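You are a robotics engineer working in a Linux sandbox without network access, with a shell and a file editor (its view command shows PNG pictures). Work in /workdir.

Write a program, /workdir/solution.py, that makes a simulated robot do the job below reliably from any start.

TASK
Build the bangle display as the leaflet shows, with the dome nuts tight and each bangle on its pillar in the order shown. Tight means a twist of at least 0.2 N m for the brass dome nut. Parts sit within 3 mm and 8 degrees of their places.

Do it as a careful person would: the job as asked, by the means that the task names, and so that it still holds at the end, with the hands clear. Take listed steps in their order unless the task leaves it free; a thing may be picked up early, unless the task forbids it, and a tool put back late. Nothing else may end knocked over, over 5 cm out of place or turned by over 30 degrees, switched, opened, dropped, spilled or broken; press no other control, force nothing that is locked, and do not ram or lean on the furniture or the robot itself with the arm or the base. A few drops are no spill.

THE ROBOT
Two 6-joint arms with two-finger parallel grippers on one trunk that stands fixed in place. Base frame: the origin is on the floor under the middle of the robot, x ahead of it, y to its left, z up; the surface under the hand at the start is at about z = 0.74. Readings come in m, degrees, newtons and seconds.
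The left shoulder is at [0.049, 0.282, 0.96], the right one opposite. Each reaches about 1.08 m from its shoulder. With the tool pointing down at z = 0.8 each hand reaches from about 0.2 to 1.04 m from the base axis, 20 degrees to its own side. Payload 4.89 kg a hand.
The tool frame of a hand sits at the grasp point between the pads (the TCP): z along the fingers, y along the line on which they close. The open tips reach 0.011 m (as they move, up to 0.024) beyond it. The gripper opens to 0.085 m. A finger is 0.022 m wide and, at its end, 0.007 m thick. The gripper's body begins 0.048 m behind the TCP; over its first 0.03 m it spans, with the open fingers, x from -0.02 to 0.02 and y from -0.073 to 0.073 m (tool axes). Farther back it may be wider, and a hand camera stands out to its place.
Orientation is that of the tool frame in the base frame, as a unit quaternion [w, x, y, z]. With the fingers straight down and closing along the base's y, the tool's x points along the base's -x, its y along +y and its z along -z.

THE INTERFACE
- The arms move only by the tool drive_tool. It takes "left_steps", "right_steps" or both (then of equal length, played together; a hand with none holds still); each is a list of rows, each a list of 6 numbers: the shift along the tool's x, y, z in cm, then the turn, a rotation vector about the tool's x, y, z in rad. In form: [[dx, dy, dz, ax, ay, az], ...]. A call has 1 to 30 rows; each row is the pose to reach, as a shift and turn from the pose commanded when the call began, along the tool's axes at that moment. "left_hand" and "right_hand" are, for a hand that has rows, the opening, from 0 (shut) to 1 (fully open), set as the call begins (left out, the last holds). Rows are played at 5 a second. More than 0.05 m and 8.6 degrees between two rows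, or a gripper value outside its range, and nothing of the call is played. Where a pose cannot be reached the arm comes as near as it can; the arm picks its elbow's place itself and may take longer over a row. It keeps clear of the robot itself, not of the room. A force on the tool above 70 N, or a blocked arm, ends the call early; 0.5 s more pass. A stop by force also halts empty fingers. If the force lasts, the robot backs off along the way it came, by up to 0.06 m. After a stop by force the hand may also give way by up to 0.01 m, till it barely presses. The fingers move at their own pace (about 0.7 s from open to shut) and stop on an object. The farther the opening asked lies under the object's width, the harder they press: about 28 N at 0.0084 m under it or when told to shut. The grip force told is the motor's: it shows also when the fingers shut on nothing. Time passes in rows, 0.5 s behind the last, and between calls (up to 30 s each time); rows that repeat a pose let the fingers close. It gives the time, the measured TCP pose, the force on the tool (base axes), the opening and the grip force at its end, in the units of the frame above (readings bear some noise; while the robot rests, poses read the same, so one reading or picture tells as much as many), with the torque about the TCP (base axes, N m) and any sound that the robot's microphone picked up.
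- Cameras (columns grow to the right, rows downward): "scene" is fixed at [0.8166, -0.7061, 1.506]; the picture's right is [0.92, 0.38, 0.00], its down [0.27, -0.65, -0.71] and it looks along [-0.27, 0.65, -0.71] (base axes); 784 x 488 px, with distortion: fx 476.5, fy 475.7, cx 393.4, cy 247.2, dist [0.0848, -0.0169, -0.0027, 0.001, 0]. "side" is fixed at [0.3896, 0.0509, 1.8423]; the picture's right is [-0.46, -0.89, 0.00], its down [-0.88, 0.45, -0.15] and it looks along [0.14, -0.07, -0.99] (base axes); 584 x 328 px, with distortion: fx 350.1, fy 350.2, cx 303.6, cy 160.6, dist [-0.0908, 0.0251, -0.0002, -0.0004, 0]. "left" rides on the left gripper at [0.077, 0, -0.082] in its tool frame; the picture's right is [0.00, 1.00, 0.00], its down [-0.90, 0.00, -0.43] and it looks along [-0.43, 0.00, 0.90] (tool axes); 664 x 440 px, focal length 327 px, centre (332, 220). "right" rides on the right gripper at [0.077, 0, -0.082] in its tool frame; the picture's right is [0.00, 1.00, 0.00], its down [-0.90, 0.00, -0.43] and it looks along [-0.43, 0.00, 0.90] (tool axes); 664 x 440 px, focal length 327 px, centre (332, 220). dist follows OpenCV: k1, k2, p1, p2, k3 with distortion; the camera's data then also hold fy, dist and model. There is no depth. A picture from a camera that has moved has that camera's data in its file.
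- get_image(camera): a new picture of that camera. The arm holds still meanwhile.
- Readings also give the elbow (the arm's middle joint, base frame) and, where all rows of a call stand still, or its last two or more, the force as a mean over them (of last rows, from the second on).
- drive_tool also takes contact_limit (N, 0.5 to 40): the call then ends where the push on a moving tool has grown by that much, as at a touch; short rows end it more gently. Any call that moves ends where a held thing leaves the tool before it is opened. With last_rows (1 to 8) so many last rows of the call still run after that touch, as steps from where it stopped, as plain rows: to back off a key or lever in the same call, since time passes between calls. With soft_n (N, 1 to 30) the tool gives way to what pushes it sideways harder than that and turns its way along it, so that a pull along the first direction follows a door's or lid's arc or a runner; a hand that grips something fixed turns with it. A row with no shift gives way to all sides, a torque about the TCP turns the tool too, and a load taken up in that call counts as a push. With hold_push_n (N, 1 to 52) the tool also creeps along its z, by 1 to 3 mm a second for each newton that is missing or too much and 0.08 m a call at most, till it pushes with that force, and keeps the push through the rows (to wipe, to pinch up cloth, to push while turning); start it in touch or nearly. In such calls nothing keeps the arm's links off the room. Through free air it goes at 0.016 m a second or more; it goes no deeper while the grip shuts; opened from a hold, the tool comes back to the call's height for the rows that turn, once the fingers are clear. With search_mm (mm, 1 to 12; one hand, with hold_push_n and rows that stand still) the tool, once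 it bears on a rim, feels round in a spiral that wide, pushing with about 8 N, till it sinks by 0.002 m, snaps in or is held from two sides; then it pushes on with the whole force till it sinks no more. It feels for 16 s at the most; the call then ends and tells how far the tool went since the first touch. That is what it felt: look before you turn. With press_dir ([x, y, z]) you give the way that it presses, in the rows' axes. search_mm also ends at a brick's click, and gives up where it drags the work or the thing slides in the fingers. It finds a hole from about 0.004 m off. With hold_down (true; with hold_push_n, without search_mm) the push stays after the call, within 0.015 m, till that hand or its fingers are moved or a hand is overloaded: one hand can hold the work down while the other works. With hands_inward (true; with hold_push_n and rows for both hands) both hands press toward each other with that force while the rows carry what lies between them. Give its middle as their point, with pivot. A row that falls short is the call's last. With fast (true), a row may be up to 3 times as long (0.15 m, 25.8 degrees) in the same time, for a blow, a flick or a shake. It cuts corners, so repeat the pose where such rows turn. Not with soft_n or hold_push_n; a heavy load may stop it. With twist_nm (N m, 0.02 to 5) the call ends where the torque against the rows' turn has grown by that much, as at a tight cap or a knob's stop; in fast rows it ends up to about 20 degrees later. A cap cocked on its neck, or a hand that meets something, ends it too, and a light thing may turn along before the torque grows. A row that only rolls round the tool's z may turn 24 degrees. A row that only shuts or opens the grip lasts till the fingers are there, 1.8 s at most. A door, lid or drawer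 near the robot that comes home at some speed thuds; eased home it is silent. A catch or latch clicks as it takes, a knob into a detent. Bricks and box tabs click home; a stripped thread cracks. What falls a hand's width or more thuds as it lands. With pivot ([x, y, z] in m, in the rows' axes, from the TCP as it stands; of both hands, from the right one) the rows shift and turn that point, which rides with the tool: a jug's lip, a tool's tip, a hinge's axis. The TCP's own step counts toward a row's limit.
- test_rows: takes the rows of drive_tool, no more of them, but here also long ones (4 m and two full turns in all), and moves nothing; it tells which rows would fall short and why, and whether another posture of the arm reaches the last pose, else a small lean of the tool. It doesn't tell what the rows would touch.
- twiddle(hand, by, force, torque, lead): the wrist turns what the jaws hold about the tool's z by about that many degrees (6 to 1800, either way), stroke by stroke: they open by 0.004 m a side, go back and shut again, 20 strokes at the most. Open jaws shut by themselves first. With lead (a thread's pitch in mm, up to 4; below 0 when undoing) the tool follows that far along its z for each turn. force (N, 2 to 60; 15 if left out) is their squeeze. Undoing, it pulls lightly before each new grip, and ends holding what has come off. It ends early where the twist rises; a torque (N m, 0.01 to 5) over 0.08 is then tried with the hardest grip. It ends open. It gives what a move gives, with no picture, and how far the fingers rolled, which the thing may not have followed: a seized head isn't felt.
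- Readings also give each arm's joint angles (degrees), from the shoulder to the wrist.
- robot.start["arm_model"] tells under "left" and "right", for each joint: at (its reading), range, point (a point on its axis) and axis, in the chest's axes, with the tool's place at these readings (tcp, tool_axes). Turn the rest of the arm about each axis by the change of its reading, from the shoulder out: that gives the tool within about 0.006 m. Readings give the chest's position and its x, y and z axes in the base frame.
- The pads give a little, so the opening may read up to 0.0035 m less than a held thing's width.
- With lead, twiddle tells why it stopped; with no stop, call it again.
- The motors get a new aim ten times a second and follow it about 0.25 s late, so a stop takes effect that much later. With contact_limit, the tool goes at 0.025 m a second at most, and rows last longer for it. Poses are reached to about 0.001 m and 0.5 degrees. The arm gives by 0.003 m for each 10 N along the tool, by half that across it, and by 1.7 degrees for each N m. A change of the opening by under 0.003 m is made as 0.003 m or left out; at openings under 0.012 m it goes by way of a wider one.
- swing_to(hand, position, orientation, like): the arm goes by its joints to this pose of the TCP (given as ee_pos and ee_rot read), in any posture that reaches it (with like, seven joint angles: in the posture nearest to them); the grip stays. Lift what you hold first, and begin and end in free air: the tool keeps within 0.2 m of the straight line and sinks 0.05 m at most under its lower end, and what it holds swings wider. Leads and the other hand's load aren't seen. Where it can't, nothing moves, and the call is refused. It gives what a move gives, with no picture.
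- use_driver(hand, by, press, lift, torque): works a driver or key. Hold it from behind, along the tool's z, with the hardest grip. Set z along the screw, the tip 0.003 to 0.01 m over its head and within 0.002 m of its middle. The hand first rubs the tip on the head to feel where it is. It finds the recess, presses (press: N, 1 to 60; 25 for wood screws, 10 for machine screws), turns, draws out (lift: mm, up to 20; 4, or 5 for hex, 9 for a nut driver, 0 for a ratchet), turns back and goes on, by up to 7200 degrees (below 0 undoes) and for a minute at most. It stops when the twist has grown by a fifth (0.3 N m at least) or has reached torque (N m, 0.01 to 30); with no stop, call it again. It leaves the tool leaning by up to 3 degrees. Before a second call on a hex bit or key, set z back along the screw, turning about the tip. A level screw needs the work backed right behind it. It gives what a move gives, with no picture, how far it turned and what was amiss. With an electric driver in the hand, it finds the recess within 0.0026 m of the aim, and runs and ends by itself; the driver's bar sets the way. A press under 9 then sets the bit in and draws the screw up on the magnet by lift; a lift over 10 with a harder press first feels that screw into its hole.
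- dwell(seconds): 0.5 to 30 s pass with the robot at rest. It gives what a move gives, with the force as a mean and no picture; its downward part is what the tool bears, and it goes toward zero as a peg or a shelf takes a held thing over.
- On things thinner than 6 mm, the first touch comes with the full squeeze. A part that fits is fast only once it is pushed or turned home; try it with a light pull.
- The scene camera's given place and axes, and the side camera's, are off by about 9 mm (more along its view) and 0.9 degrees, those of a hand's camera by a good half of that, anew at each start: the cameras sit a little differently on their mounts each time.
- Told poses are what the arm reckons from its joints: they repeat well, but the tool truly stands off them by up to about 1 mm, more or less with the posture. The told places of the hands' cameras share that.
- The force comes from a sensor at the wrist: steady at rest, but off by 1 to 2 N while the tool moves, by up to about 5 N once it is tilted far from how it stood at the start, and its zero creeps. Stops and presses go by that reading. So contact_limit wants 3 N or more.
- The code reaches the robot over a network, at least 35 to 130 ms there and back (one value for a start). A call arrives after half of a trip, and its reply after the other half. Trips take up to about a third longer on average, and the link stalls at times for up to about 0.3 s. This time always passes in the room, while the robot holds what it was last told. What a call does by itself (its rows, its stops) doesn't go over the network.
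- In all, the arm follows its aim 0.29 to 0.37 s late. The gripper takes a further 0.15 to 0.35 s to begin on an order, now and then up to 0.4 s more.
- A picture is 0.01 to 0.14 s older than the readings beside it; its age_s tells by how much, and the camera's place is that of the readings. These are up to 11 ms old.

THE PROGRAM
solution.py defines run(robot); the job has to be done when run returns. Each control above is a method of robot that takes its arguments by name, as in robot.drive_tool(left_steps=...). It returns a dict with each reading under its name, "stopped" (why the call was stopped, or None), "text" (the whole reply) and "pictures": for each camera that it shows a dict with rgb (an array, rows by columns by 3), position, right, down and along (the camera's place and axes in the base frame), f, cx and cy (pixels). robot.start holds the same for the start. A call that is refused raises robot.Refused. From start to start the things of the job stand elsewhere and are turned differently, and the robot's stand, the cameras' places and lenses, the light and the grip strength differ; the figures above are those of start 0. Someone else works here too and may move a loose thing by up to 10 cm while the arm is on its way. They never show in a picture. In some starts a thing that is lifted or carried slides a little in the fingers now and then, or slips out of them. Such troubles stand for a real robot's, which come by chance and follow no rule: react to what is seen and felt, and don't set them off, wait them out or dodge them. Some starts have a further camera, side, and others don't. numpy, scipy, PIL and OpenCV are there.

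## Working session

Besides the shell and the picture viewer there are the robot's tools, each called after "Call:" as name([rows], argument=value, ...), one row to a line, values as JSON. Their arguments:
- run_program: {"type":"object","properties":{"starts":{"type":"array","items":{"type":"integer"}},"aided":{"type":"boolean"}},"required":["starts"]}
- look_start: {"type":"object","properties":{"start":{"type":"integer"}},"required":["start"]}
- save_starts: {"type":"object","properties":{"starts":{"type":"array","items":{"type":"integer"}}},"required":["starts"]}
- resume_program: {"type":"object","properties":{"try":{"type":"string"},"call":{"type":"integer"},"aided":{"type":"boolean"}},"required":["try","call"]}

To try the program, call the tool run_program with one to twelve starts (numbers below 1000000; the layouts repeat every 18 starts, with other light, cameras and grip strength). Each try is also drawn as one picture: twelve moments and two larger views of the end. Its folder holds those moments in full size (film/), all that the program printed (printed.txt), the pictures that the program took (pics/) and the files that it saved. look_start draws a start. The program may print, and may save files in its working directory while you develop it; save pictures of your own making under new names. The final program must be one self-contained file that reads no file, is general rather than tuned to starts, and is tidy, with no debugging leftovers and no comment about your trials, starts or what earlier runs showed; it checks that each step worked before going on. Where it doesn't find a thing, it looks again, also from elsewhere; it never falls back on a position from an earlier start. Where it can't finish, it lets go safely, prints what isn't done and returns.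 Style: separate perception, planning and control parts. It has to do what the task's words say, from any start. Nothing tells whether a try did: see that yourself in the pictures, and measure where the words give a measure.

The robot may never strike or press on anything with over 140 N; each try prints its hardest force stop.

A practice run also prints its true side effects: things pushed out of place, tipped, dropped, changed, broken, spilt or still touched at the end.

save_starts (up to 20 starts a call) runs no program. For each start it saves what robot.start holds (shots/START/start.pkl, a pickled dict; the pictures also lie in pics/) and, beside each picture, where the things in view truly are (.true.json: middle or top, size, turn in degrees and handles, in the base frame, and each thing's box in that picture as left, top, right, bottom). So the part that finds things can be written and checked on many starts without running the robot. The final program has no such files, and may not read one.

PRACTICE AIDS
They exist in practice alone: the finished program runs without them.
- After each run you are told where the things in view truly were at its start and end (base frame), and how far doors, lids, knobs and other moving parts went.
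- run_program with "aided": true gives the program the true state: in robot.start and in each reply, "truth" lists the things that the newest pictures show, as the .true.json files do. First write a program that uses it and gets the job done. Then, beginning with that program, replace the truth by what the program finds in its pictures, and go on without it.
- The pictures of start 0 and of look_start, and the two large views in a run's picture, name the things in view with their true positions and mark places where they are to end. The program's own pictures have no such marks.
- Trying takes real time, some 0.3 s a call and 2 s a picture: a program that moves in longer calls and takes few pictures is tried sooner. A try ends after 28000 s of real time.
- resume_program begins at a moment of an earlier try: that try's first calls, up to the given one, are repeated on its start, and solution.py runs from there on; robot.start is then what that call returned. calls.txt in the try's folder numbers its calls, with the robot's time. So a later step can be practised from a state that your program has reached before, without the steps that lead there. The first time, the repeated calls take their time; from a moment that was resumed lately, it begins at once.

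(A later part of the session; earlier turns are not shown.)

```bash
cd /workdir && wc -l src/*.py && cat dev/mk.sh && cat dev/sab.py
```

```text
   97 src/a_head.py
  101 src/b_shapes.py
   82 src/c_view.py
  161 src/d_fit.py
  195 src/e_find.py
  174 src/e_scene.py
  306 src/f_plan.py
  126 src/g_arm.py
  425 src/h_job.py
 1667 total
#!/bin/bash
# usage: mk.sh [past_run upto] : builds a development solution.py
cd /workdir; cat src/?_*.py > solution.py
A=""; [ -n "$1" ] && A=",'/workdir/runs/$1/log.pkl',$2"
[ -n "$SAB" ] && A="$A,sabotage='$SAB'"
cat >> solution.py <<F


_run = run
def run(robot):
    import sys; sys.path.insert(0,'/workdir/dev'); import wrap
    class Names:
        def __getattr__(s,k):
            try: return globals()['_run' if k=='run' else k]
            except KeyError: raise AttributeError(k)
        def __setattr__(s,k,v): globals()[k]=v
    wrap.main(Names(),robot$A)
F
python3 -m pyflakes solution.py 2>/dev/null | head; python3 -c "import solution"
"""Development only: topples and drops parts, to practise the recovery."""
import numpy as np
def install(M,R,plan):
    count={}; todo={}
    add0,plan0,travel0,lower0=M.Job.add,M.Job.plan,M.Job.travel,M.Job.lower
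    def add(j,shape,seat,colour=None):
        k=colour or shape.name; count[k]=count.get(k,0)+1
        todo['now']=list(plan.get((k,count[k]),[])); R.say('SAB',k,todo['now'])
        part=max(j.scene.loose(shape,colour),key=lambda p:p.frame[1,3])
        while todo['now'] and todo['now'][0][0]=='lay':
            way=todo['now'].pop(0)[1]
            if part.lost: j.search(part)
            def pl(jj,p,goal,clutter=()):
                for w in range(way,way+360,30):
                    if M.is_upright(p.frame): q=M.replace(p,frame=M.shift(*p.frame[:3,3]+[0,0,0.003])@M.turn(*(0.01*np.r_[M.heading(w),0])))
                    else: q=M.replace(p,frame=p.frame@M.shift(z=shape.middle)@M.turn(y=180)@M.shift(z=-shape.middle))
                    T=M.TIPPINGS; M.TIPPINGS=[t for t in T if t[1]-t[2]>=75]
                    g=M.plan_righting(q,jj.scene.things(but=part),clutter,{s:a.pose for s,a in jj.arms.items()}); M.TIPPINGS=T
                    if g: g.in_hand=M.inverse(M.tool_frame(g.pick))@p.frame; return g
            M.Job.plan=pl
            try: g=j.take(part,None); j.set_down(j.arms[g.side],g.place)
            finally: M.Job.plan=plan0
        return add0(j,shape,seat,colour)
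    def drop(arm):
        part=arm.held; arm.held=None; arm.set_fingers(M.HOLDS[part.shape].opening); arm.set_fingers(0.01) if part.shape is not M.BANGLE and 0 else None
        part.frame,part.lost=arm.frame@arm.in_hand,True; R.say('SAB dropped',part.frame[:3,3]); raise M.Trouble('dropped on purpose')
    def travel(j,arm,goal,opening=None):
        if arm.held and todo.get('now') and todo['now'][0][0]=='drop':
            _,h,lean=todo['now'].pop(0); arm.go(M.raised(arm.aim,h)); arm.go(arm.aim+[0,0,0,0,*lean]); drop(arm)
        return travel0(j,arm,goal,opening)
    def lower(j,arm,seat):
        if todo.get('now') and todo['now'][0][0]=='over':
            _,d=todo['now'].pop(0); j.line_up(arm,seat); arm.go(arm.aim+[*d,0,0,0]); drop(arm)
        return lower0(j,arm,seat)
    M.Job.add,M.Job.travel,M.Job.lower=add,travel,lower
PLANS={
 'b':{('pillar',2):[('drop',0.09,(0,25))],
      ('dome nut',1):[('lay',100)],('dome nut',2):[('lay',-60),('lay',0)],('dome nut',3):[('over',(0.035,0.02,-0.03))],
      ('black',1):[('drop',0.1,(0,0))],('brown',1):[('over',(0,0,0.002))],('silver',1):[('drop',0.03,(10,0))],('purple',1):[('over',(0.002,0,0.01))],
      ('header sign',1):[('drop',0.03,(0,0))]},
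 'a':{('pillar',1):[('lay',30)],('pillar',2):[('drop',0.03,(0,0))],('pillar',3):[('lay',200)],
      ('dome nut',1):[('lay',100)],('dome nut',2):[('lay',-60),('lay',0)],('dome nut',3):[('drop',0.03,(0,0))],
      ('black',1):[('drop',0.1,(0,0))],('brown',1):[('over',(0,0,0.002))],('silver',1):[('drop',0.03,(10,0))],('purple',1):[('over',(0.002,0,0.01))],
      ('header sign',1):[('drop',0.03,(0,0))]},
}
```

```bash
cd /workdir && cat src/a_head.py src/b_shapes.py src/c_view.py
```

```text
"""Builds the bangle display of the leaflet: pillars, dome nuts, bangles, posts and header sign.

The program has four parts: the known shapes, perception (hand cameras), planning (reach,
clearance, grasps, paths) and control (the arms and the steps of the job).
Lengths are in metres, angles in degrees, and a frame is a 4 x 4 matrix.
"""
import itertools
from dataclasses import dataclass, replace

import cv2
import numpy as np
from scipy.spatial.transform import Rotation

# =====================================================================================
# Geometry
# =====================================================================================

FINGERS_DOWN = np.diag([-1.0, 1.0, -1.0, 1.0])


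def shift(x=0.0, y=0.0, z=0.0):
    frame = np.eye(4)
    frame[:3, 3] = x, y, z
    return frame


def turn(x=0.0, y=0.0, z=0.0):
    """The frame turned by a rotation vector."""
    frame = np.eye(4)
    frame[:3, :3] = cv2.Rodrigues(np.radians([x, y, z]))[0]
    return frame


def standing(x, y, z, yaw=0.0):
    return shift(x, y, z) @ turn(z=yaw)


def inverse(frame):
    return np.linalg.inv(frame)


def moved(frame, points):
    return np.asarray(points) @ frame[:3, :3].T + frame[:3, 3]


def yaw_of(frame):
    return np.degrees(np.arctan2(frame[1, 0], frame[0, 0]))


def is_upright(frame):
    return frame[2, 2] > 0.7


def wrapped(angle, period=360.0):
    return (angle + period / 2) % period - period / 2


def heading(angle):
    return np.array([np.cos(np.radians(angle)), np.sin(np.radians(angle))])


def apart(a, b):
    """The level distance between the origins of two frames."""
    return np.linalg.norm(a[:2, 3] - b[:2, 3])


def tool_frame(pose):
    """A pose is [x, y, z, yaw, lean x, lean y]. The yaw is not wrapped, so it tells how far the
    wrist is wound; the lean is the way and the angle by which the fingers leave the vertical."""
    return shift(*pose[:3]) @ turn(pose[5], -pose[4]) @ turn(z=pose[3]) @ FINGERS_DOWN


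def tool_pose(frame, near_yaw):
    along = frame[:3, 2]
    level = max(np.hypot(along[0], along[1]), 1e-9)
    lean = along[:2] / level * np.degrees(np.arctan2(level, -along[2]))
    yaw = yaw_of(turn(-lean[1], lean[0]) @ frame @ FINGERS_DOWN)
    return np.r_[frame[:3, 3], near_yaw + wrapped(yaw - near_yaw), lean]


def raised(pose, height):
    return pose + [0, 0, height, 0, 0, 0]


def box(length, width, bottom, top):
    """Points along the long edges of a box."""
    return np.array([[x * length / 2, y * width / 2, z]
                     for x in np.linspace(-1, 1, 13) for y in (-1, 1) for z in (bottom, top)])


def lathe(profile, x=0.0, y=0.0, count=48):
    """Points [around, along the profile, xyz] of a profile of (radius, height) turned about z."""
    radius, height = np.array(profile, float).T
    angle = np.linspace(0, 2 * np.pi, count, endpoint=False)[:, None]
    return np.stack([x + radius * np.cos(angle), y + radius * np.sin(angle), height + 0 * angle], -1)


# =====================================================================================
# The parts, the leaflet's design and the hand
# =====================================================================================

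TABLE_HEIGHT = 0.74


@dataclass(frozen=True, eq=False)
class Shape:
    """A thing in its own frame, whose origin lies in the middle of its underside.

    solids are convex pieces and marks are flat dark spots, both as point clouds; a hollow shape
    is a ring. blocks are (x, y, half length, half width, rounding, top), the room that it takes.
    swell is by how many pixels blur makes it look larger: light things grow, dark ones shrink.
    middle is the height of its centre of mass, and falls are its frames when it has toppled.
    """
    name: str
    solids: tuple
    blocks: tuple
    marks: tuple = ()
    hollow: bool = False
    swell: float = 0.0
    middle: float = 0.0
    falls: tuple = ()


def round_block(radius, top, x=0.0, y=0.0):
    return (x, y, 0.0, 0.0, radius, top)


def toppled(radius, middle, height):
    """The frames of a round part that lies on its side, pointing any way, or stands on its head."""
    on_side = shift(z=radius) @ turn(y=90) @ shift(z=-middle)
    return (*(turn(z=yaw) @ on_side for yaw in range(0, 360, 20)), shift(z=height) @ turn(y=180))


BOARD_TOP = 0.022
STUD_TOP = BOARD_TOP + 0.076
STUDS = ((-0.1, -0.016), (0.0, -0.016), (0.1, -0.016))      # left to right, seen from the front
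POST_HOLES = ((-0.05, 0.046), (0.05, 0.046))
PILLAR_HEIGHT = 0.062
NUT_HEIGHT = 0.022
NUT_PITCH = 0.00125
BANGLE_HEIGHT = 0.011
BANGLE_RADIUS = 0.0308
CLASP_ARC = 30.0
SPIGOT = 0.014
POST_LENGTH = 0.163
HOLDER_HEIGHT = 0.020
LEAFLET_WIDTH, LEAFLET_DEPTH, LEAFLET_HEIGHT = 0.43, 0.167, 0.267

BASE = Shape("base", (box(0.31, 0.125, 0.002, BOARD_TOP),),
             ((0, 0, 0.155, 0.0625, 0, BOARD_TOP), *(round_block(0.004, STUD_TOP, *s) for s in STUDS)),
             tuple(lathe([(0.00425, BOARD_TOP)], *hole) for hole in POST_HOLES))
PILLAR = Shape("pillar", (lathe([(0.025, 0), (0.025, 0.045), (0.016, PILLAR_HEIGHT)]),),
               (round_block(0.025, 0.048), round_block(0.021, PILLAR_HEIGHT)),
               (lathe([(0.0045, PILLAR_HEIGHT)]),),
               swell=0.35, middle=0.028, falls=toppled(0.025, 0.028, PILLAR_HEIGHT))
NUT = Shape("dome nut", (lathe([(0.0138, 0)] + [(0.0138 * c, 0.0125 + 0.0095 * s)
                                                for c, s in map(heading, range(0, 91, 15))]),),
            (round_block(0.014, NUT_HEIGHT),), swell=-0.1, middle=0.009, falls=toppled(0.0138, 0.009, NUT_HEIGHT))
BANGLE = Shape("bangle", (lathe([(BANGLE_RADIUS + 0.0032 * c, 0.0055 + 0.0055 * s)
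                                 for c, s in map(heading, range(0, 360, 20))], count=72),),
               (round_block(0.035, BANGLE_HEIGHT),), hollow=True, swell=0.25)
POST = Shape("post", (lathe([(0.007, SPIGOT), (0.007, POST_LENGTH - SPIGOT)]),
                      lathe([(0.003, 0), (0.0039, 0.0012), (0.0039, POST_LENGTH - 0.0012), (0.003, POST_LENGTH)])),
             (round_block(0.007, POST_LENGTH),), swell=-0.35)
SIGN = Shape("header sign", (box(0.16, 0.018, 0, 0.05),), ((0, 0, 0.08, 0.009, 0, 0.05),), swell=-0.3)
HOLDER = Shape("post holder", (box(0.1, 0.036, 0, HOLDER_HEIGHT),), ((0, 0, 0.05, 0.018, 0, HOLDER_HEIGHT),))
LEAFLET = Shape("leaflet",
                (np.array([[x * LEAFLET_WIDTH / 2, u * LEAFLET_DEPTH, u * LEAFLET_HEIGHT]
                           for x in (-1, 1) for u in (0, 1)]),),
                tuple((0, u * LEAFLET_DEPTH + 0.15, LEAFLET_WIDTH / 2, 0.15, 0, (u + 0.05) * LEAFLET_HEIGHT)
                      for u in np.linspace(0, 1, 13)))
WALL = Shape("wall", (), ((0, 0.28, 1.5, 0.1, 0, 1.5),))          # in a frame at the leaflet's foot

# The leaflet's bangles, bottom layer first and left to right, and where each layer's clasps point.
LAYERS = (("black", "brown", "blue"), ("tan", "pink", "green"), ("red", "silver", "purple"))
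CLASP_YAWS = (-115.0, -90.0, -65.0)
TIGHT = 0.2                     # N m

FULL_OPENING = 0.085
PALM = -0.048
CAMERA_MOUNT = shift(0.077, 0, -0.082) @ turn(y=-25.5) @ turn(z=90)


def fingertip(opening):
    """How far the tips reach beyond the tool centre; the fingers swing on parallel links."""
    return np.sqrt(0.0575 ** 2 - (0.037 - (FULL_OPENING - opening) / 2) ** 2) - 0.033


def finger_sections(opening):
    """Cross-sections [finger, station, corner, xyz] of both fingers, from the tips to the body."""
    tip, pad = fingertip(opening), opening / 2
    stations = [(tip, pad, pad + 0.007, 0.011), (tip - 0.02, pad, pad + 0.013, 0.011),
                (tip - 0.037, pad, pad + 0.020, 0.0135), (tip - 0.05, pad, pad + 0.031, 0.02),
                (-0.065, 0.3 * pad, 0.063 + 0.24 * pad, 0.02)]
    return np.array([[[[-x, side * inner, z], [x, side * inner, z], [x, side * outer, z], [-x, side * outer, z]]
                      for z, inner, outer, x in stations] for side in (-1, 1)])


# =====================================================================================
# Perception: pictures
# =====================================================================================

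def table_colour(rgb, free):
    """The table is the greenest pale surface that fills a good share of any picture."""
    pixels = rgb[::4, ::4][free[::4, ::4]] + 1.0
    tint = np.log(pixels[:, [0, 2]] / pixels[:, [1]])
    pale = (pixels[:, 1] > 70) & (np.abs(tint).max(1) < 0.35)
    if pale.sum() < 50:
        return np.array([175.0, 195.0, 175.0])
    pixels, greenness = pixels[pale], tint[pale].sum(1)
    return np.median(pixels[np.abs(greenness - np.percentile(greenness, 12)) < 0.06], 0)


class Eye:
    """Where a hand's camera truly sits on its tool, and the datum, which corrects the arm's told
    poses so that the table lies at TABLE_HEIGHT."""

    def __init__(self):
        self.mount = CAMERA_MOUNT
        self.datum = np.eye(4)


class View:
    """One picture of a hand camera. Its tones are (lightness, red, blue) as logarithms of ratios
    to the table's colour, so the table is zero whatever the light and the colour cast."""

    def __init__(self, picture, eye, opening):
        told = shift(*picture["position"])
        axes = np.stack([picture["right"], picture["down"], picture["along"]], 1)
        told[:3, :3] = Rotation.from_matrix(axes).as_matrix()
        self.picture, self.eye, self.opening = picture, eye, opening
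        self.tool = eye.datum @ told @ inverse(CAMERA_MOUNT)
        self.focal = picture["f"]
        self.centre = np.array([picture["cx"], picture["cy"]]) - 0.5
        rgb = cv2.GaussianBlur(np.asarray(picture["rgb"], np.float32), (0, 0), 0.7)
        self.free = np.zeros(rgb.shape[:2], np.uint8)
        self.free[3:-14, 3:-3] = 1
        for finger in finger_sections(opening):
            for piece in zip(finger, finger[1:]):
                self.hide(moved(self.tool, np.vstack(piece)))
        table = table_colour(rgb, self.free > 0)
        self.image = rgb * np.float32(190 / table)
        logs = np.log((self.image + 8) / 198)
        self.tones = np.dstack([logs[..., 1], logs[..., 0] - logs[..., 1], logs[..., 2] - logs[..., 1]])

    def afresh(self):
        """The same picture by what is now known of the eye, with nothing but the fingers hidden."""
        return View(self.picture, self.eye, self.opening)

    @property
    def camera(self):
        return self.tool @ self.eye.mount

    def pixels(self, points_in_camera):
        depth = np.maximum(points_in_camera[..., 2:], 0.005)
        return self.centre + self.focal * points_in_camera[..., :2] / depth

    def project(self, points):
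        return self.pixels(moved(inverse(self.camera), points))

    def hide(self, points, margin=4):
        """Leaves out the pixels covered by a convex cloud of points."""
        hull = cv2.convexHull(np.int32(np.round(self.project(points.reshape(-1, 3)))))
        cv2.fillConvexPoly(self.free, hull, 0)
        cv2.polylines(self.free, [hull], True, 0, 2 * margin)

    def shows(self, pixels):
        return sample(self.free, pixels, cv2.INTER_NEAREST) > 0

    def tones_at(self, points):
        """The tones at points of the room, and whether each is in sight."""
        pixels = self.project(points)
        return sample(self.tones, pixels), self.shows(pixels)


def sample(image, pixels, method=cv2.INTER_LINEAR):
    grid = np.float32(pixels).reshape(-1, pixels.shape[-2], 2)
    return cv2.remap(image, grid, None, method).reshape(pixels.shape[:-1] + image.shape[2:])
```

```bash
cd /workdir && cat src/d_fit.py src/e_find.py
```

```text
# =====================================================================================
# Perception: fitting a known outline to the edges in pictures
# =====================================================================================

def hull_outline(cloud, view, to_camera, gap=3.0):
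    """Points along the rim of a convex cloud as the view sees it, their normals, and the rim."""
    cloud = cloud.reshape(-1, 3)
    cloud = cloud[moved(to_camera, cloud)[:, 2] > 0.02]
    if len(cloud) < 3:
        return np.zeros((0, 3)), np.zeros((0, 2)), None
    pixels = np.float32(view.pixels(moved(to_camera, cloud)))
    first = cv2.convexHull(pixels, returnPoints=False)[:, 0]
    second = np.roll(first, -1)
    sides = pixels[second] - pixels[first]
    lengths = np.linalg.norm(sides, axis=1) + 1e-9
    run = np.r_[0, np.cumsum(lengths)]
    spots = np.arange(gap / 2, run[-1], gap)
    side = np.searchsorted(run, spots) - 1
    share = ((spots - run[side]) / lengths[side])[:, None]
    points = cloud[first[side]] * (1 - share) + cloud[second[side]] * share
    return points, sides[side][:, ::-1] * [1, -1] / lengths[side, None], pixels[first]


def bore_outline(ring, view, to_camera):
    """Points along the inner rim of a ring, and their normals."""
    pixels = view.pixels(moved(to_camera, ring))
    middle = pixels.mean(1)
    along = np.roll(middle, -1, 0) - np.roll(middle, 1, 0)
    normals = along[:, ::-1] * [1, -1] / (np.linalg.norm(along, axis=1, keepdims=True) + 1e-9)
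    normals *= np.sign(np.sum(normals * (middle.mean(0) - middle)))
    innermost = np.einsum("apk,ak->ap", pixels, normals).argmax(1)
    return ring[np.arange(len(ring)), innermost], normals


def outline(shape, view, to_camera):
    """The points of a shape where the view should show an edge, and the edges' normals."""
    hulls = [hull_outline(cloud, view, to_camera) for cloud in shape.solids]
    pieces = [hull_outline(mark, view, to_camera, gap=1.5)[:2] for mark in shape.marks]
    for points, normals, rim in hulls:
        keep = np.ones(len(points), bool)
        for other in (h[2] for h in hulls if h[2] is not rim and h[2] is not None):
            keep &= np.array([cv2.pointPolygonTest(other, tuple(p), True) < -1
                              for p in view.pixels(moved(to_camera, points))], bool)
        pieces.append((points[keep], normals[keep]))
    if shape.hollow:
        pieces.append(bore_outline(shape.solids[0], view, to_camera))
    return np.vstack([p for p, _ in pieces]), np.vstack([n for _, n in pieces])


def nearest_edges(view, pixels, normals, reach):
    """How far along its normal each pixel lies from a clear edge, and whether there is one."""
    steps = np.arange(-reach - 1, reach + 1.01, 0.5)
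    profiles = sample(view.image, pixels[:, None] + normals[:, None] * steps[:, None], cv2.INTER_CUBIC)
    slope = np.linalg.norm(profiles[:, 2:] - profiles[:, :-2], axis=2)
    steps = steps[1:-1]
    best = np.argmax((np.sqrt(slope) * np.exp(-0.5 * (steps / reach) ** 2))[:, 1:-1]
                     * ((slope[:, 1:-1] >= slope[:, :-2]) & (slope[:, 1:-1] >= slope[:, 2:])), 1) + 1
    before, peak, after = (slope[np.arange(len(best)), best + k] for k in (-1, 0, 1))
    offset = steps[best] + 0.25 * (before - after) / np.minimum(before - 2 * peak + after, -1e-6)
    return offset, (peak >= before) & (peak >= after) & (peak > 3.5)


@dataclass
class Fit:
    """support is the share of the visible outline that lies on an edge, seen its length."""
    values: np.ndarray
    support: float
    seen: int
    frame: np.ndarray = None


def best_of(first, others):
    """The fit with most support; the others must be clearly better than the first."""
    def merit(fit):
        return fit.support * min(fit.seen / max(first.seen, 1), 1) ** 0.5 + 0.06 * (fit is first)

    return max([first, *others], key=merit)


def fit_outline(shape, views, to_camera, spread, reaches=(8, 4, 2, 2), start=None):
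    """Finds the values that lay the shape's outline on the pictures' edges.

    to_camera(view, values) is the shape's frame in a view's camera. The values are expected
    within spread of zero. One more value, a change of the shape's swell, is fitted too.
    """
    spread = np.r_[spread, 0.15]
    values = np.zeros(len(spread)) if start is None else np.r_[start, 0.0]

    def misses(values):
        return shape.swell + values[-1] + np.concatenate([
            np.sum((view.pixels(moved(to_camera(view, values[:-1]), points)) - edges) * normals, 1)
            for view, points, normals, edges in matches])

    for reach in reaches:
        matches, seen = [], 0
        for view in views:
            frame = to_camera(view, values[:-1])
            points, normals = outline(shape, view, frame)
            pixels = view.pixels(moved(frame, points))
            keep = view.shows(pixels) if len(points) else np.zeros(0, bool)
            if keep.any():
                offset, found = nearest_edges(view, pixels[keep], normals[keep], reach)
                edges = pixels[keep] + normals[keep] * offset[:, None]
                matches.append((view, points[keep][found], normals[keep][found], edges[found]))
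                seen += keep.sum()
        if sum(len(match[1]) for match in matches) < 12:
            return Fit(values[:-1], 0.0, seen)
        miss = misses(values)
        slopes = np.stack([(misses(values + step) - miss) * 100 for step in np.diag(spread / 100)], 1)
        change = np.zeros(len(spread))
        for softness in np.geomspace(reach, reach / 5, 8):
            weighted = slopes / (1 + ((miss + slopes @ change) / softness) ** 2)[:, None]
            change = -np.linalg.solve(weighted.T @ slopes + np.eye(len(spread)),
                                      weighted.T @ miss + values / spread)
        values = values + change * spread
    return Fit(values[:-1], np.sum(np.abs(misses(values)) < 0.9) / seen, seen)


def refine_standing(shape, views, guess, lift=1e-5, reaches=(8, 4, 2, 2)):
    """Fits a resting thing near a guessed frame; lift is how unsure its height is."""
    def frame(values):
        return pivot @ standing(*values) @ inverse(pivot) @ guess

    pivot = shift(*moved(guess, [0, 0, shape.middle]))
    spin = 10.0 if not is_upright(guess) else 1e-3 if shape.solids[0].ndim == 3 else 3.0
    fit = fit_outline(shape, views, lambda view, values: inverse(view.camera) @ frame(values),
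                      [0.004, 0.004, lift, spin], reaches)
    fit.frame = frame(fit.values)
    return fit


def seek_standing(shape, views, guess, lift=1e-5, step=0.004):
    """Like refine_standing, but tries all round the guess, as inner edges can mislead a fit."""
    first = refine_standing(shape, views, guess, lift)
    if first.support > 0.9:
        return first
    return best_of(first, [refine_standing(shape, views, shift(*step * heading(angle)) @ guess, lift, (4, 2, 2))
                           for angle in range(0, 360, 45)])


def calibrate(eye, views, base):
    """Fits the camera's place on its tool together with the base that all the views show."""
    def mount(values):
        return CAMERA_MOUNT @ shift(*values[:3]) @ turn(*values[3:6])

    def frame(values):
        return base @ standing(values[6], values[7], 0, values[8])

    def fit_from(start, reaches):
        eye.mount = mount(start)
        return fit_outline(BASE, [view.afresh() for view in views],
                           lambda view, values: inverse(view.tool @ mount(values)) @ frame(values),
                           [0.003, 0.003, 0.007, 0.5, 0.5, 0.5, 0.01, 0.01, 3], reaches, start)

    rough = fit_from(np.zeros(9), (24, 14, 8, 4, 2, 2)).values
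    fit = max((fit_from(rough + np.r_[x, y, np.zeros(7)], (8, 4, 2, 2))
               for x, y in ((0, 0), (0.003, 0), (-0.003, 0), (0, 0.003), (0, -0.003))), key=lambda fit: fit.support)
    eye.mount, fit.frame = mount(fit.values), frame(fit.values)
    return fit


# =====================================================================================
# Perception: finding things on the table
# =====================================================================================

# Tones of the materials as (lightness, red, blue) and the spread of their hue.
COLOURS = {
    "table": (-0.1, 0.0, 0.0, 0.04), "wood": (-0.42, 0.33, -0.27, 0.10), "cream": (-0.05, 0.10, 0.01, 0.035),
    "brass": (-0.35, 0.3, -1.0, 0.33), "black": (-1.35, 0.06, 0.0, 0.12), "tan": (-0.45, 0.35, -0.34, 0.12),
    "red": (-1.02, 0.89, 0.06, 0.25), "brown": (-0.9, 0.30, -0.12, 0.10), "pink": (-0.36, 0.44, 0.24, 0.14),
    "silver": (-0.1, 0.05, 0.11, 0.045), "blue": (-0.84, -0.19, 0.65, 0.22),
    "green": (-0.42, -0.39, -0.51, 0.2), "purple": (-0.95, 0.47, 0.72, 0.22),
}
BANGLE_COLOURS = [colour for layer in LAYERS for colour in layer]
WORK_AREA = ((0.3, -0.75), (1.2, 0.75))


def likeness(tones, colour):
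    """From 0 to 1, how well the tones go with a colour; "any" is all that isn't the table."""
    if colour == "any":
        return 1 - likeness(tones * np.float32([0.6, 1, 1]), "table")
    light, red, blue, spread = COLOURS[colour]
    hue = ((tones[..., 1] - red) ** 2 + (tones[..., 2] - blue) ** 2) / spread ** 2
    return np.exp(-0.5 * (hue + ((tones[..., 0] - light) / 0.5) ** 2))


@dataclass(frozen=True)
class Pattern:
    """What a thing looks like from above at some heights: a rounded box, or a ring, of one colour,
    which stands out from what is around it by at least contrast."""
    colour: str
    contrast: float
    heights: tuple
    half_length: float = 0.0
    half_width: float = 0.0
    radius: float = 0.0
    step: float = 0.002
    yaws: tuple = (0.0,)


PATTERNS = {
    BASE: Pattern("wood", 0.55, (BOARD_TOP,), 0.155, 0.0625, step=0.004, yaws=tuple(range(-180, 0, 3))),
    PILLAR: Pattern("cream", 0.38, (0.02, 0.04), radius=0.025),
    NUT: Pattern("brass", 0.45, (0.012,), radius=0.0135),
    BANGLE: Pattern("any", 0.36, (0.007,), radius=BANGLE_RADIUS),
    POST: Pattern("black", 0.28, tuple(np.linspace(0.025, 0.16, 7)), radius=0.007),
    SIGN: Pattern("wood", 0.55, (0.05,), 0.08, 0.009, yaws=tuple(range(-180, 0, 4))),
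    LEAFLET: Pattern("any", 0.5, (0.0,), LEAFLET_WIDTH / 2, 0.02, step=0.004, yaws=tuple(range(-120, -59, 2))),
}


def level_grid(area, step):
    (x0, y0), (x1, y1) = area
    return np.stack(np.meshgrid(np.arange(x0, x1, step), np.arange(y0, y1, step), indexing="ij"), -1)


def level_map(views, grid, z, colour):
    """The colour's likeness over a level grid, averaged over the views, and where any view sees."""
    points = np.dstack([grid, np.full(grid.shape[:2], z)])
    total, weight = np.zeros((2,) + grid.shape[:2], np.float32)
    for view in views:
        tones, shown = view.tones_at(points)
        rays = np.float32(points - view.camera[:3, 3])
        steepness = shown * rays[..., 2] ** 2 / np.sum(rays ** 2, -1)
        total += steepness ** 3 * likeness(tones, colour)
        weight += steepness ** 3
    return total / np.maximum(weight, 1e-6), np.float32(weight > 0.02)


def pattern_masks(shape, yaw):
    """The cells that a thing covers, and a band of cells around it."""
    pattern = PATTERNS[shape]
    half = int((np.hypot(pattern.half_length, 2 * pattern.half_width) + pattern.radius) / pattern.step) + 7
    cells = np.stack(np.mgrid[-half:half + 1, -half:half + 1], -1) * pattern.step
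    x, y = cells @ heading(yaw), cells @ heading(yaw + 90)
    if shape is LEAFLET:
        y = y - pattern.half_width
    distance = np.hypot(np.maximum(np.abs(x) - pattern.half_length, 0),
                        np.maximum(np.abs(y) - pattern.half_width, 0)) - pattern.radius
    if shape.hollow:
        distance = np.abs(distance) - 0.003
    band = (distance > 1.5 * pattern.step) & (distance < 5.5 * pattern.step)
    if shape is LEAFLET:
        return np.float32(distance <= 0), np.float32(band & (y < 0)) * np.float32(1 + 4 * (y > -pattern.half_width))
    return np.float32(distance <= 0), np.float32(band)


def floor_heights(grid, base):
    """What a thing would stand on at each cell: the table, or the board of a base at this frame."""
    floor = np.full(grid.shape[:2], TABLE_HEIGHT)
    if base is not None:
        inside = np.abs((grid - base[:2, 3]) @ base[:2, :2]) < BASE.blocks[0][2:4]
        floor += BOARD_TOP * inside.all(-1)
    return floor


def candidates(shape, views, area, colour=None, base=None, count=6, strictness=1.0):
    """The frames where a thing's pattern stands out most, the best first."""
    pattern = PATTERNS[shape]
    grid = level_grid(area, pattern.step)
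    floor = floor_heights(grid, base)
    maps = [level_map(views, grid, floor + height, colour or pattern.colour) for height in pattern.heights]
    value, seen = np.mean([v * s for v, s in maps], 0), np.mean([s for _, s in maps], 0)

    def mean_under(mask):
        share = cv2.filter2D(seen, -1, mask / mask.sum(), borderType=cv2.BORDER_CONSTANT)
        total = cv2.filter2D(value, -1, mask / mask.sum(), borderType=cv2.BORDER_CONSTANT)
        return total / np.maximum(share, 0.01), share

    contrasts = []
    for yaw in pattern.yaws:
        (inside, share), (around, share_around) = map(mean_under, pattern_masks(shape, yaw))
        contrasts.append((inside - around) * np.minimum(np.minimum(share, share_around) / 0.7, 1))
    contrast, best_yaw = np.max(contrasts, 0), np.argmax(contrasts, 0)
    found = []
    for _ in range(count):
        cell = np.unravel_index(contrast.argmax(), contrast.shape)
        if contrast[cell] < strictness * pattern.contrast:
            break
        found.append(standing(*grid[cell], floor[cell], pattern.yaws[best_yaw[cell]]))
        span = max(2 * pattern.radius, pattern.half_length, 0.03)
        contrast[np.linalg.norm(grid - grid[cell], axis=-1) < span] = 0
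    return found


def area_around(frame, reach_x, reach_y=None):
    half = np.array([reach_x, reach_y or reach_x])
    return frame[:2, 3] - half, frame[:2, 3] + half


def find_base(views):
    """The base's frame, with the post holes on its +y side, or None."""
    def hole_lightness(frame):
        holes = moved(frame, [[*hole, BOARD_TOP] for hole in POST_HOLES])
        return np.mean([t[0] for view in views for t, shown in zip(*view.tones_at(holes)) if shown] or [0])

    for guess in candidates(BASE, views, WORK_AREA, count=1):
        return min((refine_standing(BASE, views, guess @ turn(z=spin), reaches=(14, 8, 4, 2)).frame
                    for spin in (0, 180)), key=hole_lightness)
    return None


def bangle_tones(view, frame):
    """The tones along the top of a bangle, degree by degree, and where it is in sight."""
    top = lathe([(BANGLE_RADIUS + dr, 0.0104) for dr in (-0.001, 0, 0.001)], count=360)
    tones, shown = view.tones_at(moved(frame, top))
    return tones.mean(1), shown.all(1)


def clasp_turn(views, frame, within=180):
    """By how much a bangle's clasp lies off the frame's x, or None if it isn't in sight.
    The clasp is the arc that least matches the band."""
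    oddness, weight = np.zeros((2, 360))
    for view in views:
        tones, shown = bangle_tones(view, frame)
        if shown.mean() > 0.3:
            off = np.linalg.norm((tones - np.median(tones[shown], 0)) * [0.15, 1, 1], axis=1)
            oddness += shown * (np.minimum(off / np.percentile(off[shown], 96), 1) - 0.5)
            weight += shown
    turns = np.arange(-within, within, 0.25)
    arcs = np.clip((CLASP_ARC / 2 - np.abs(wrapped(np.arange(360) - turns[:, None]))) / 6 + 0.5, 0, 1)
    match = arcs @ (oddness / np.maximum(weight, 1))
    return turns[match.argmax()] if match.max() > CLASP_ARC / 5 else None


def fit_in_hand(shape, view, expected, grip_point):
    """A held thing's frame in the tool's frame. Between the pads it can only slide and pitch; one
    picture hardly tells the two apart, so the smallest change that explains it is taken."""
    def fit_from(start, x, z, pitch, pitch_spread):
        pivot = shift(*moved(start, grip_point))

        def frame(values):
            change = shift(*values[:3] + [x, 0, z]) @ turn(*values[3:] + [0, pitch, 0])
            return pivot @ change @ inverse(pivot) @ start

        fit = fit_outline(shape, [view], lambda _, values: inverse(view.eye.mount) @ frame(values),
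                          [0.003, 0.0005, 0.003, 0.4, pitch_spread, 0.4])
        fit.frame = frame(fit.values)
        return fit

    def grid(start, xs_mm, zs_mm, pitches=(0,), pitch_spread=0.3):
        return [fit_from(start, x / 1000, z / 1000, pitch, pitch_spread)
                for x, z, pitch in itertools.product(xs_mm, zs_mm, pitches)]

    best = fit_from(expected, 0, 0, 0, 0.3)
    if best.support < 0.9:
        best = best_of(best, grid(expected, [0], [0], (-3, 0, 3), 3))
    if best.support < 0.7:
        best = best_of(best, grid(expected, range(-12, 13, 4), range(-20, 17, 4)))
    if best.support < 0.7:
        best = best_of(best, grid(expected, range(-10, 11, 5), range(-15, 11, 5), range(-32, 33, 8), 4))
    if best.support < 0.9:
        best = best_of(best, grid(best.frame, (-3, 0, 3), (-1.5, 1.5)))
    return best
```

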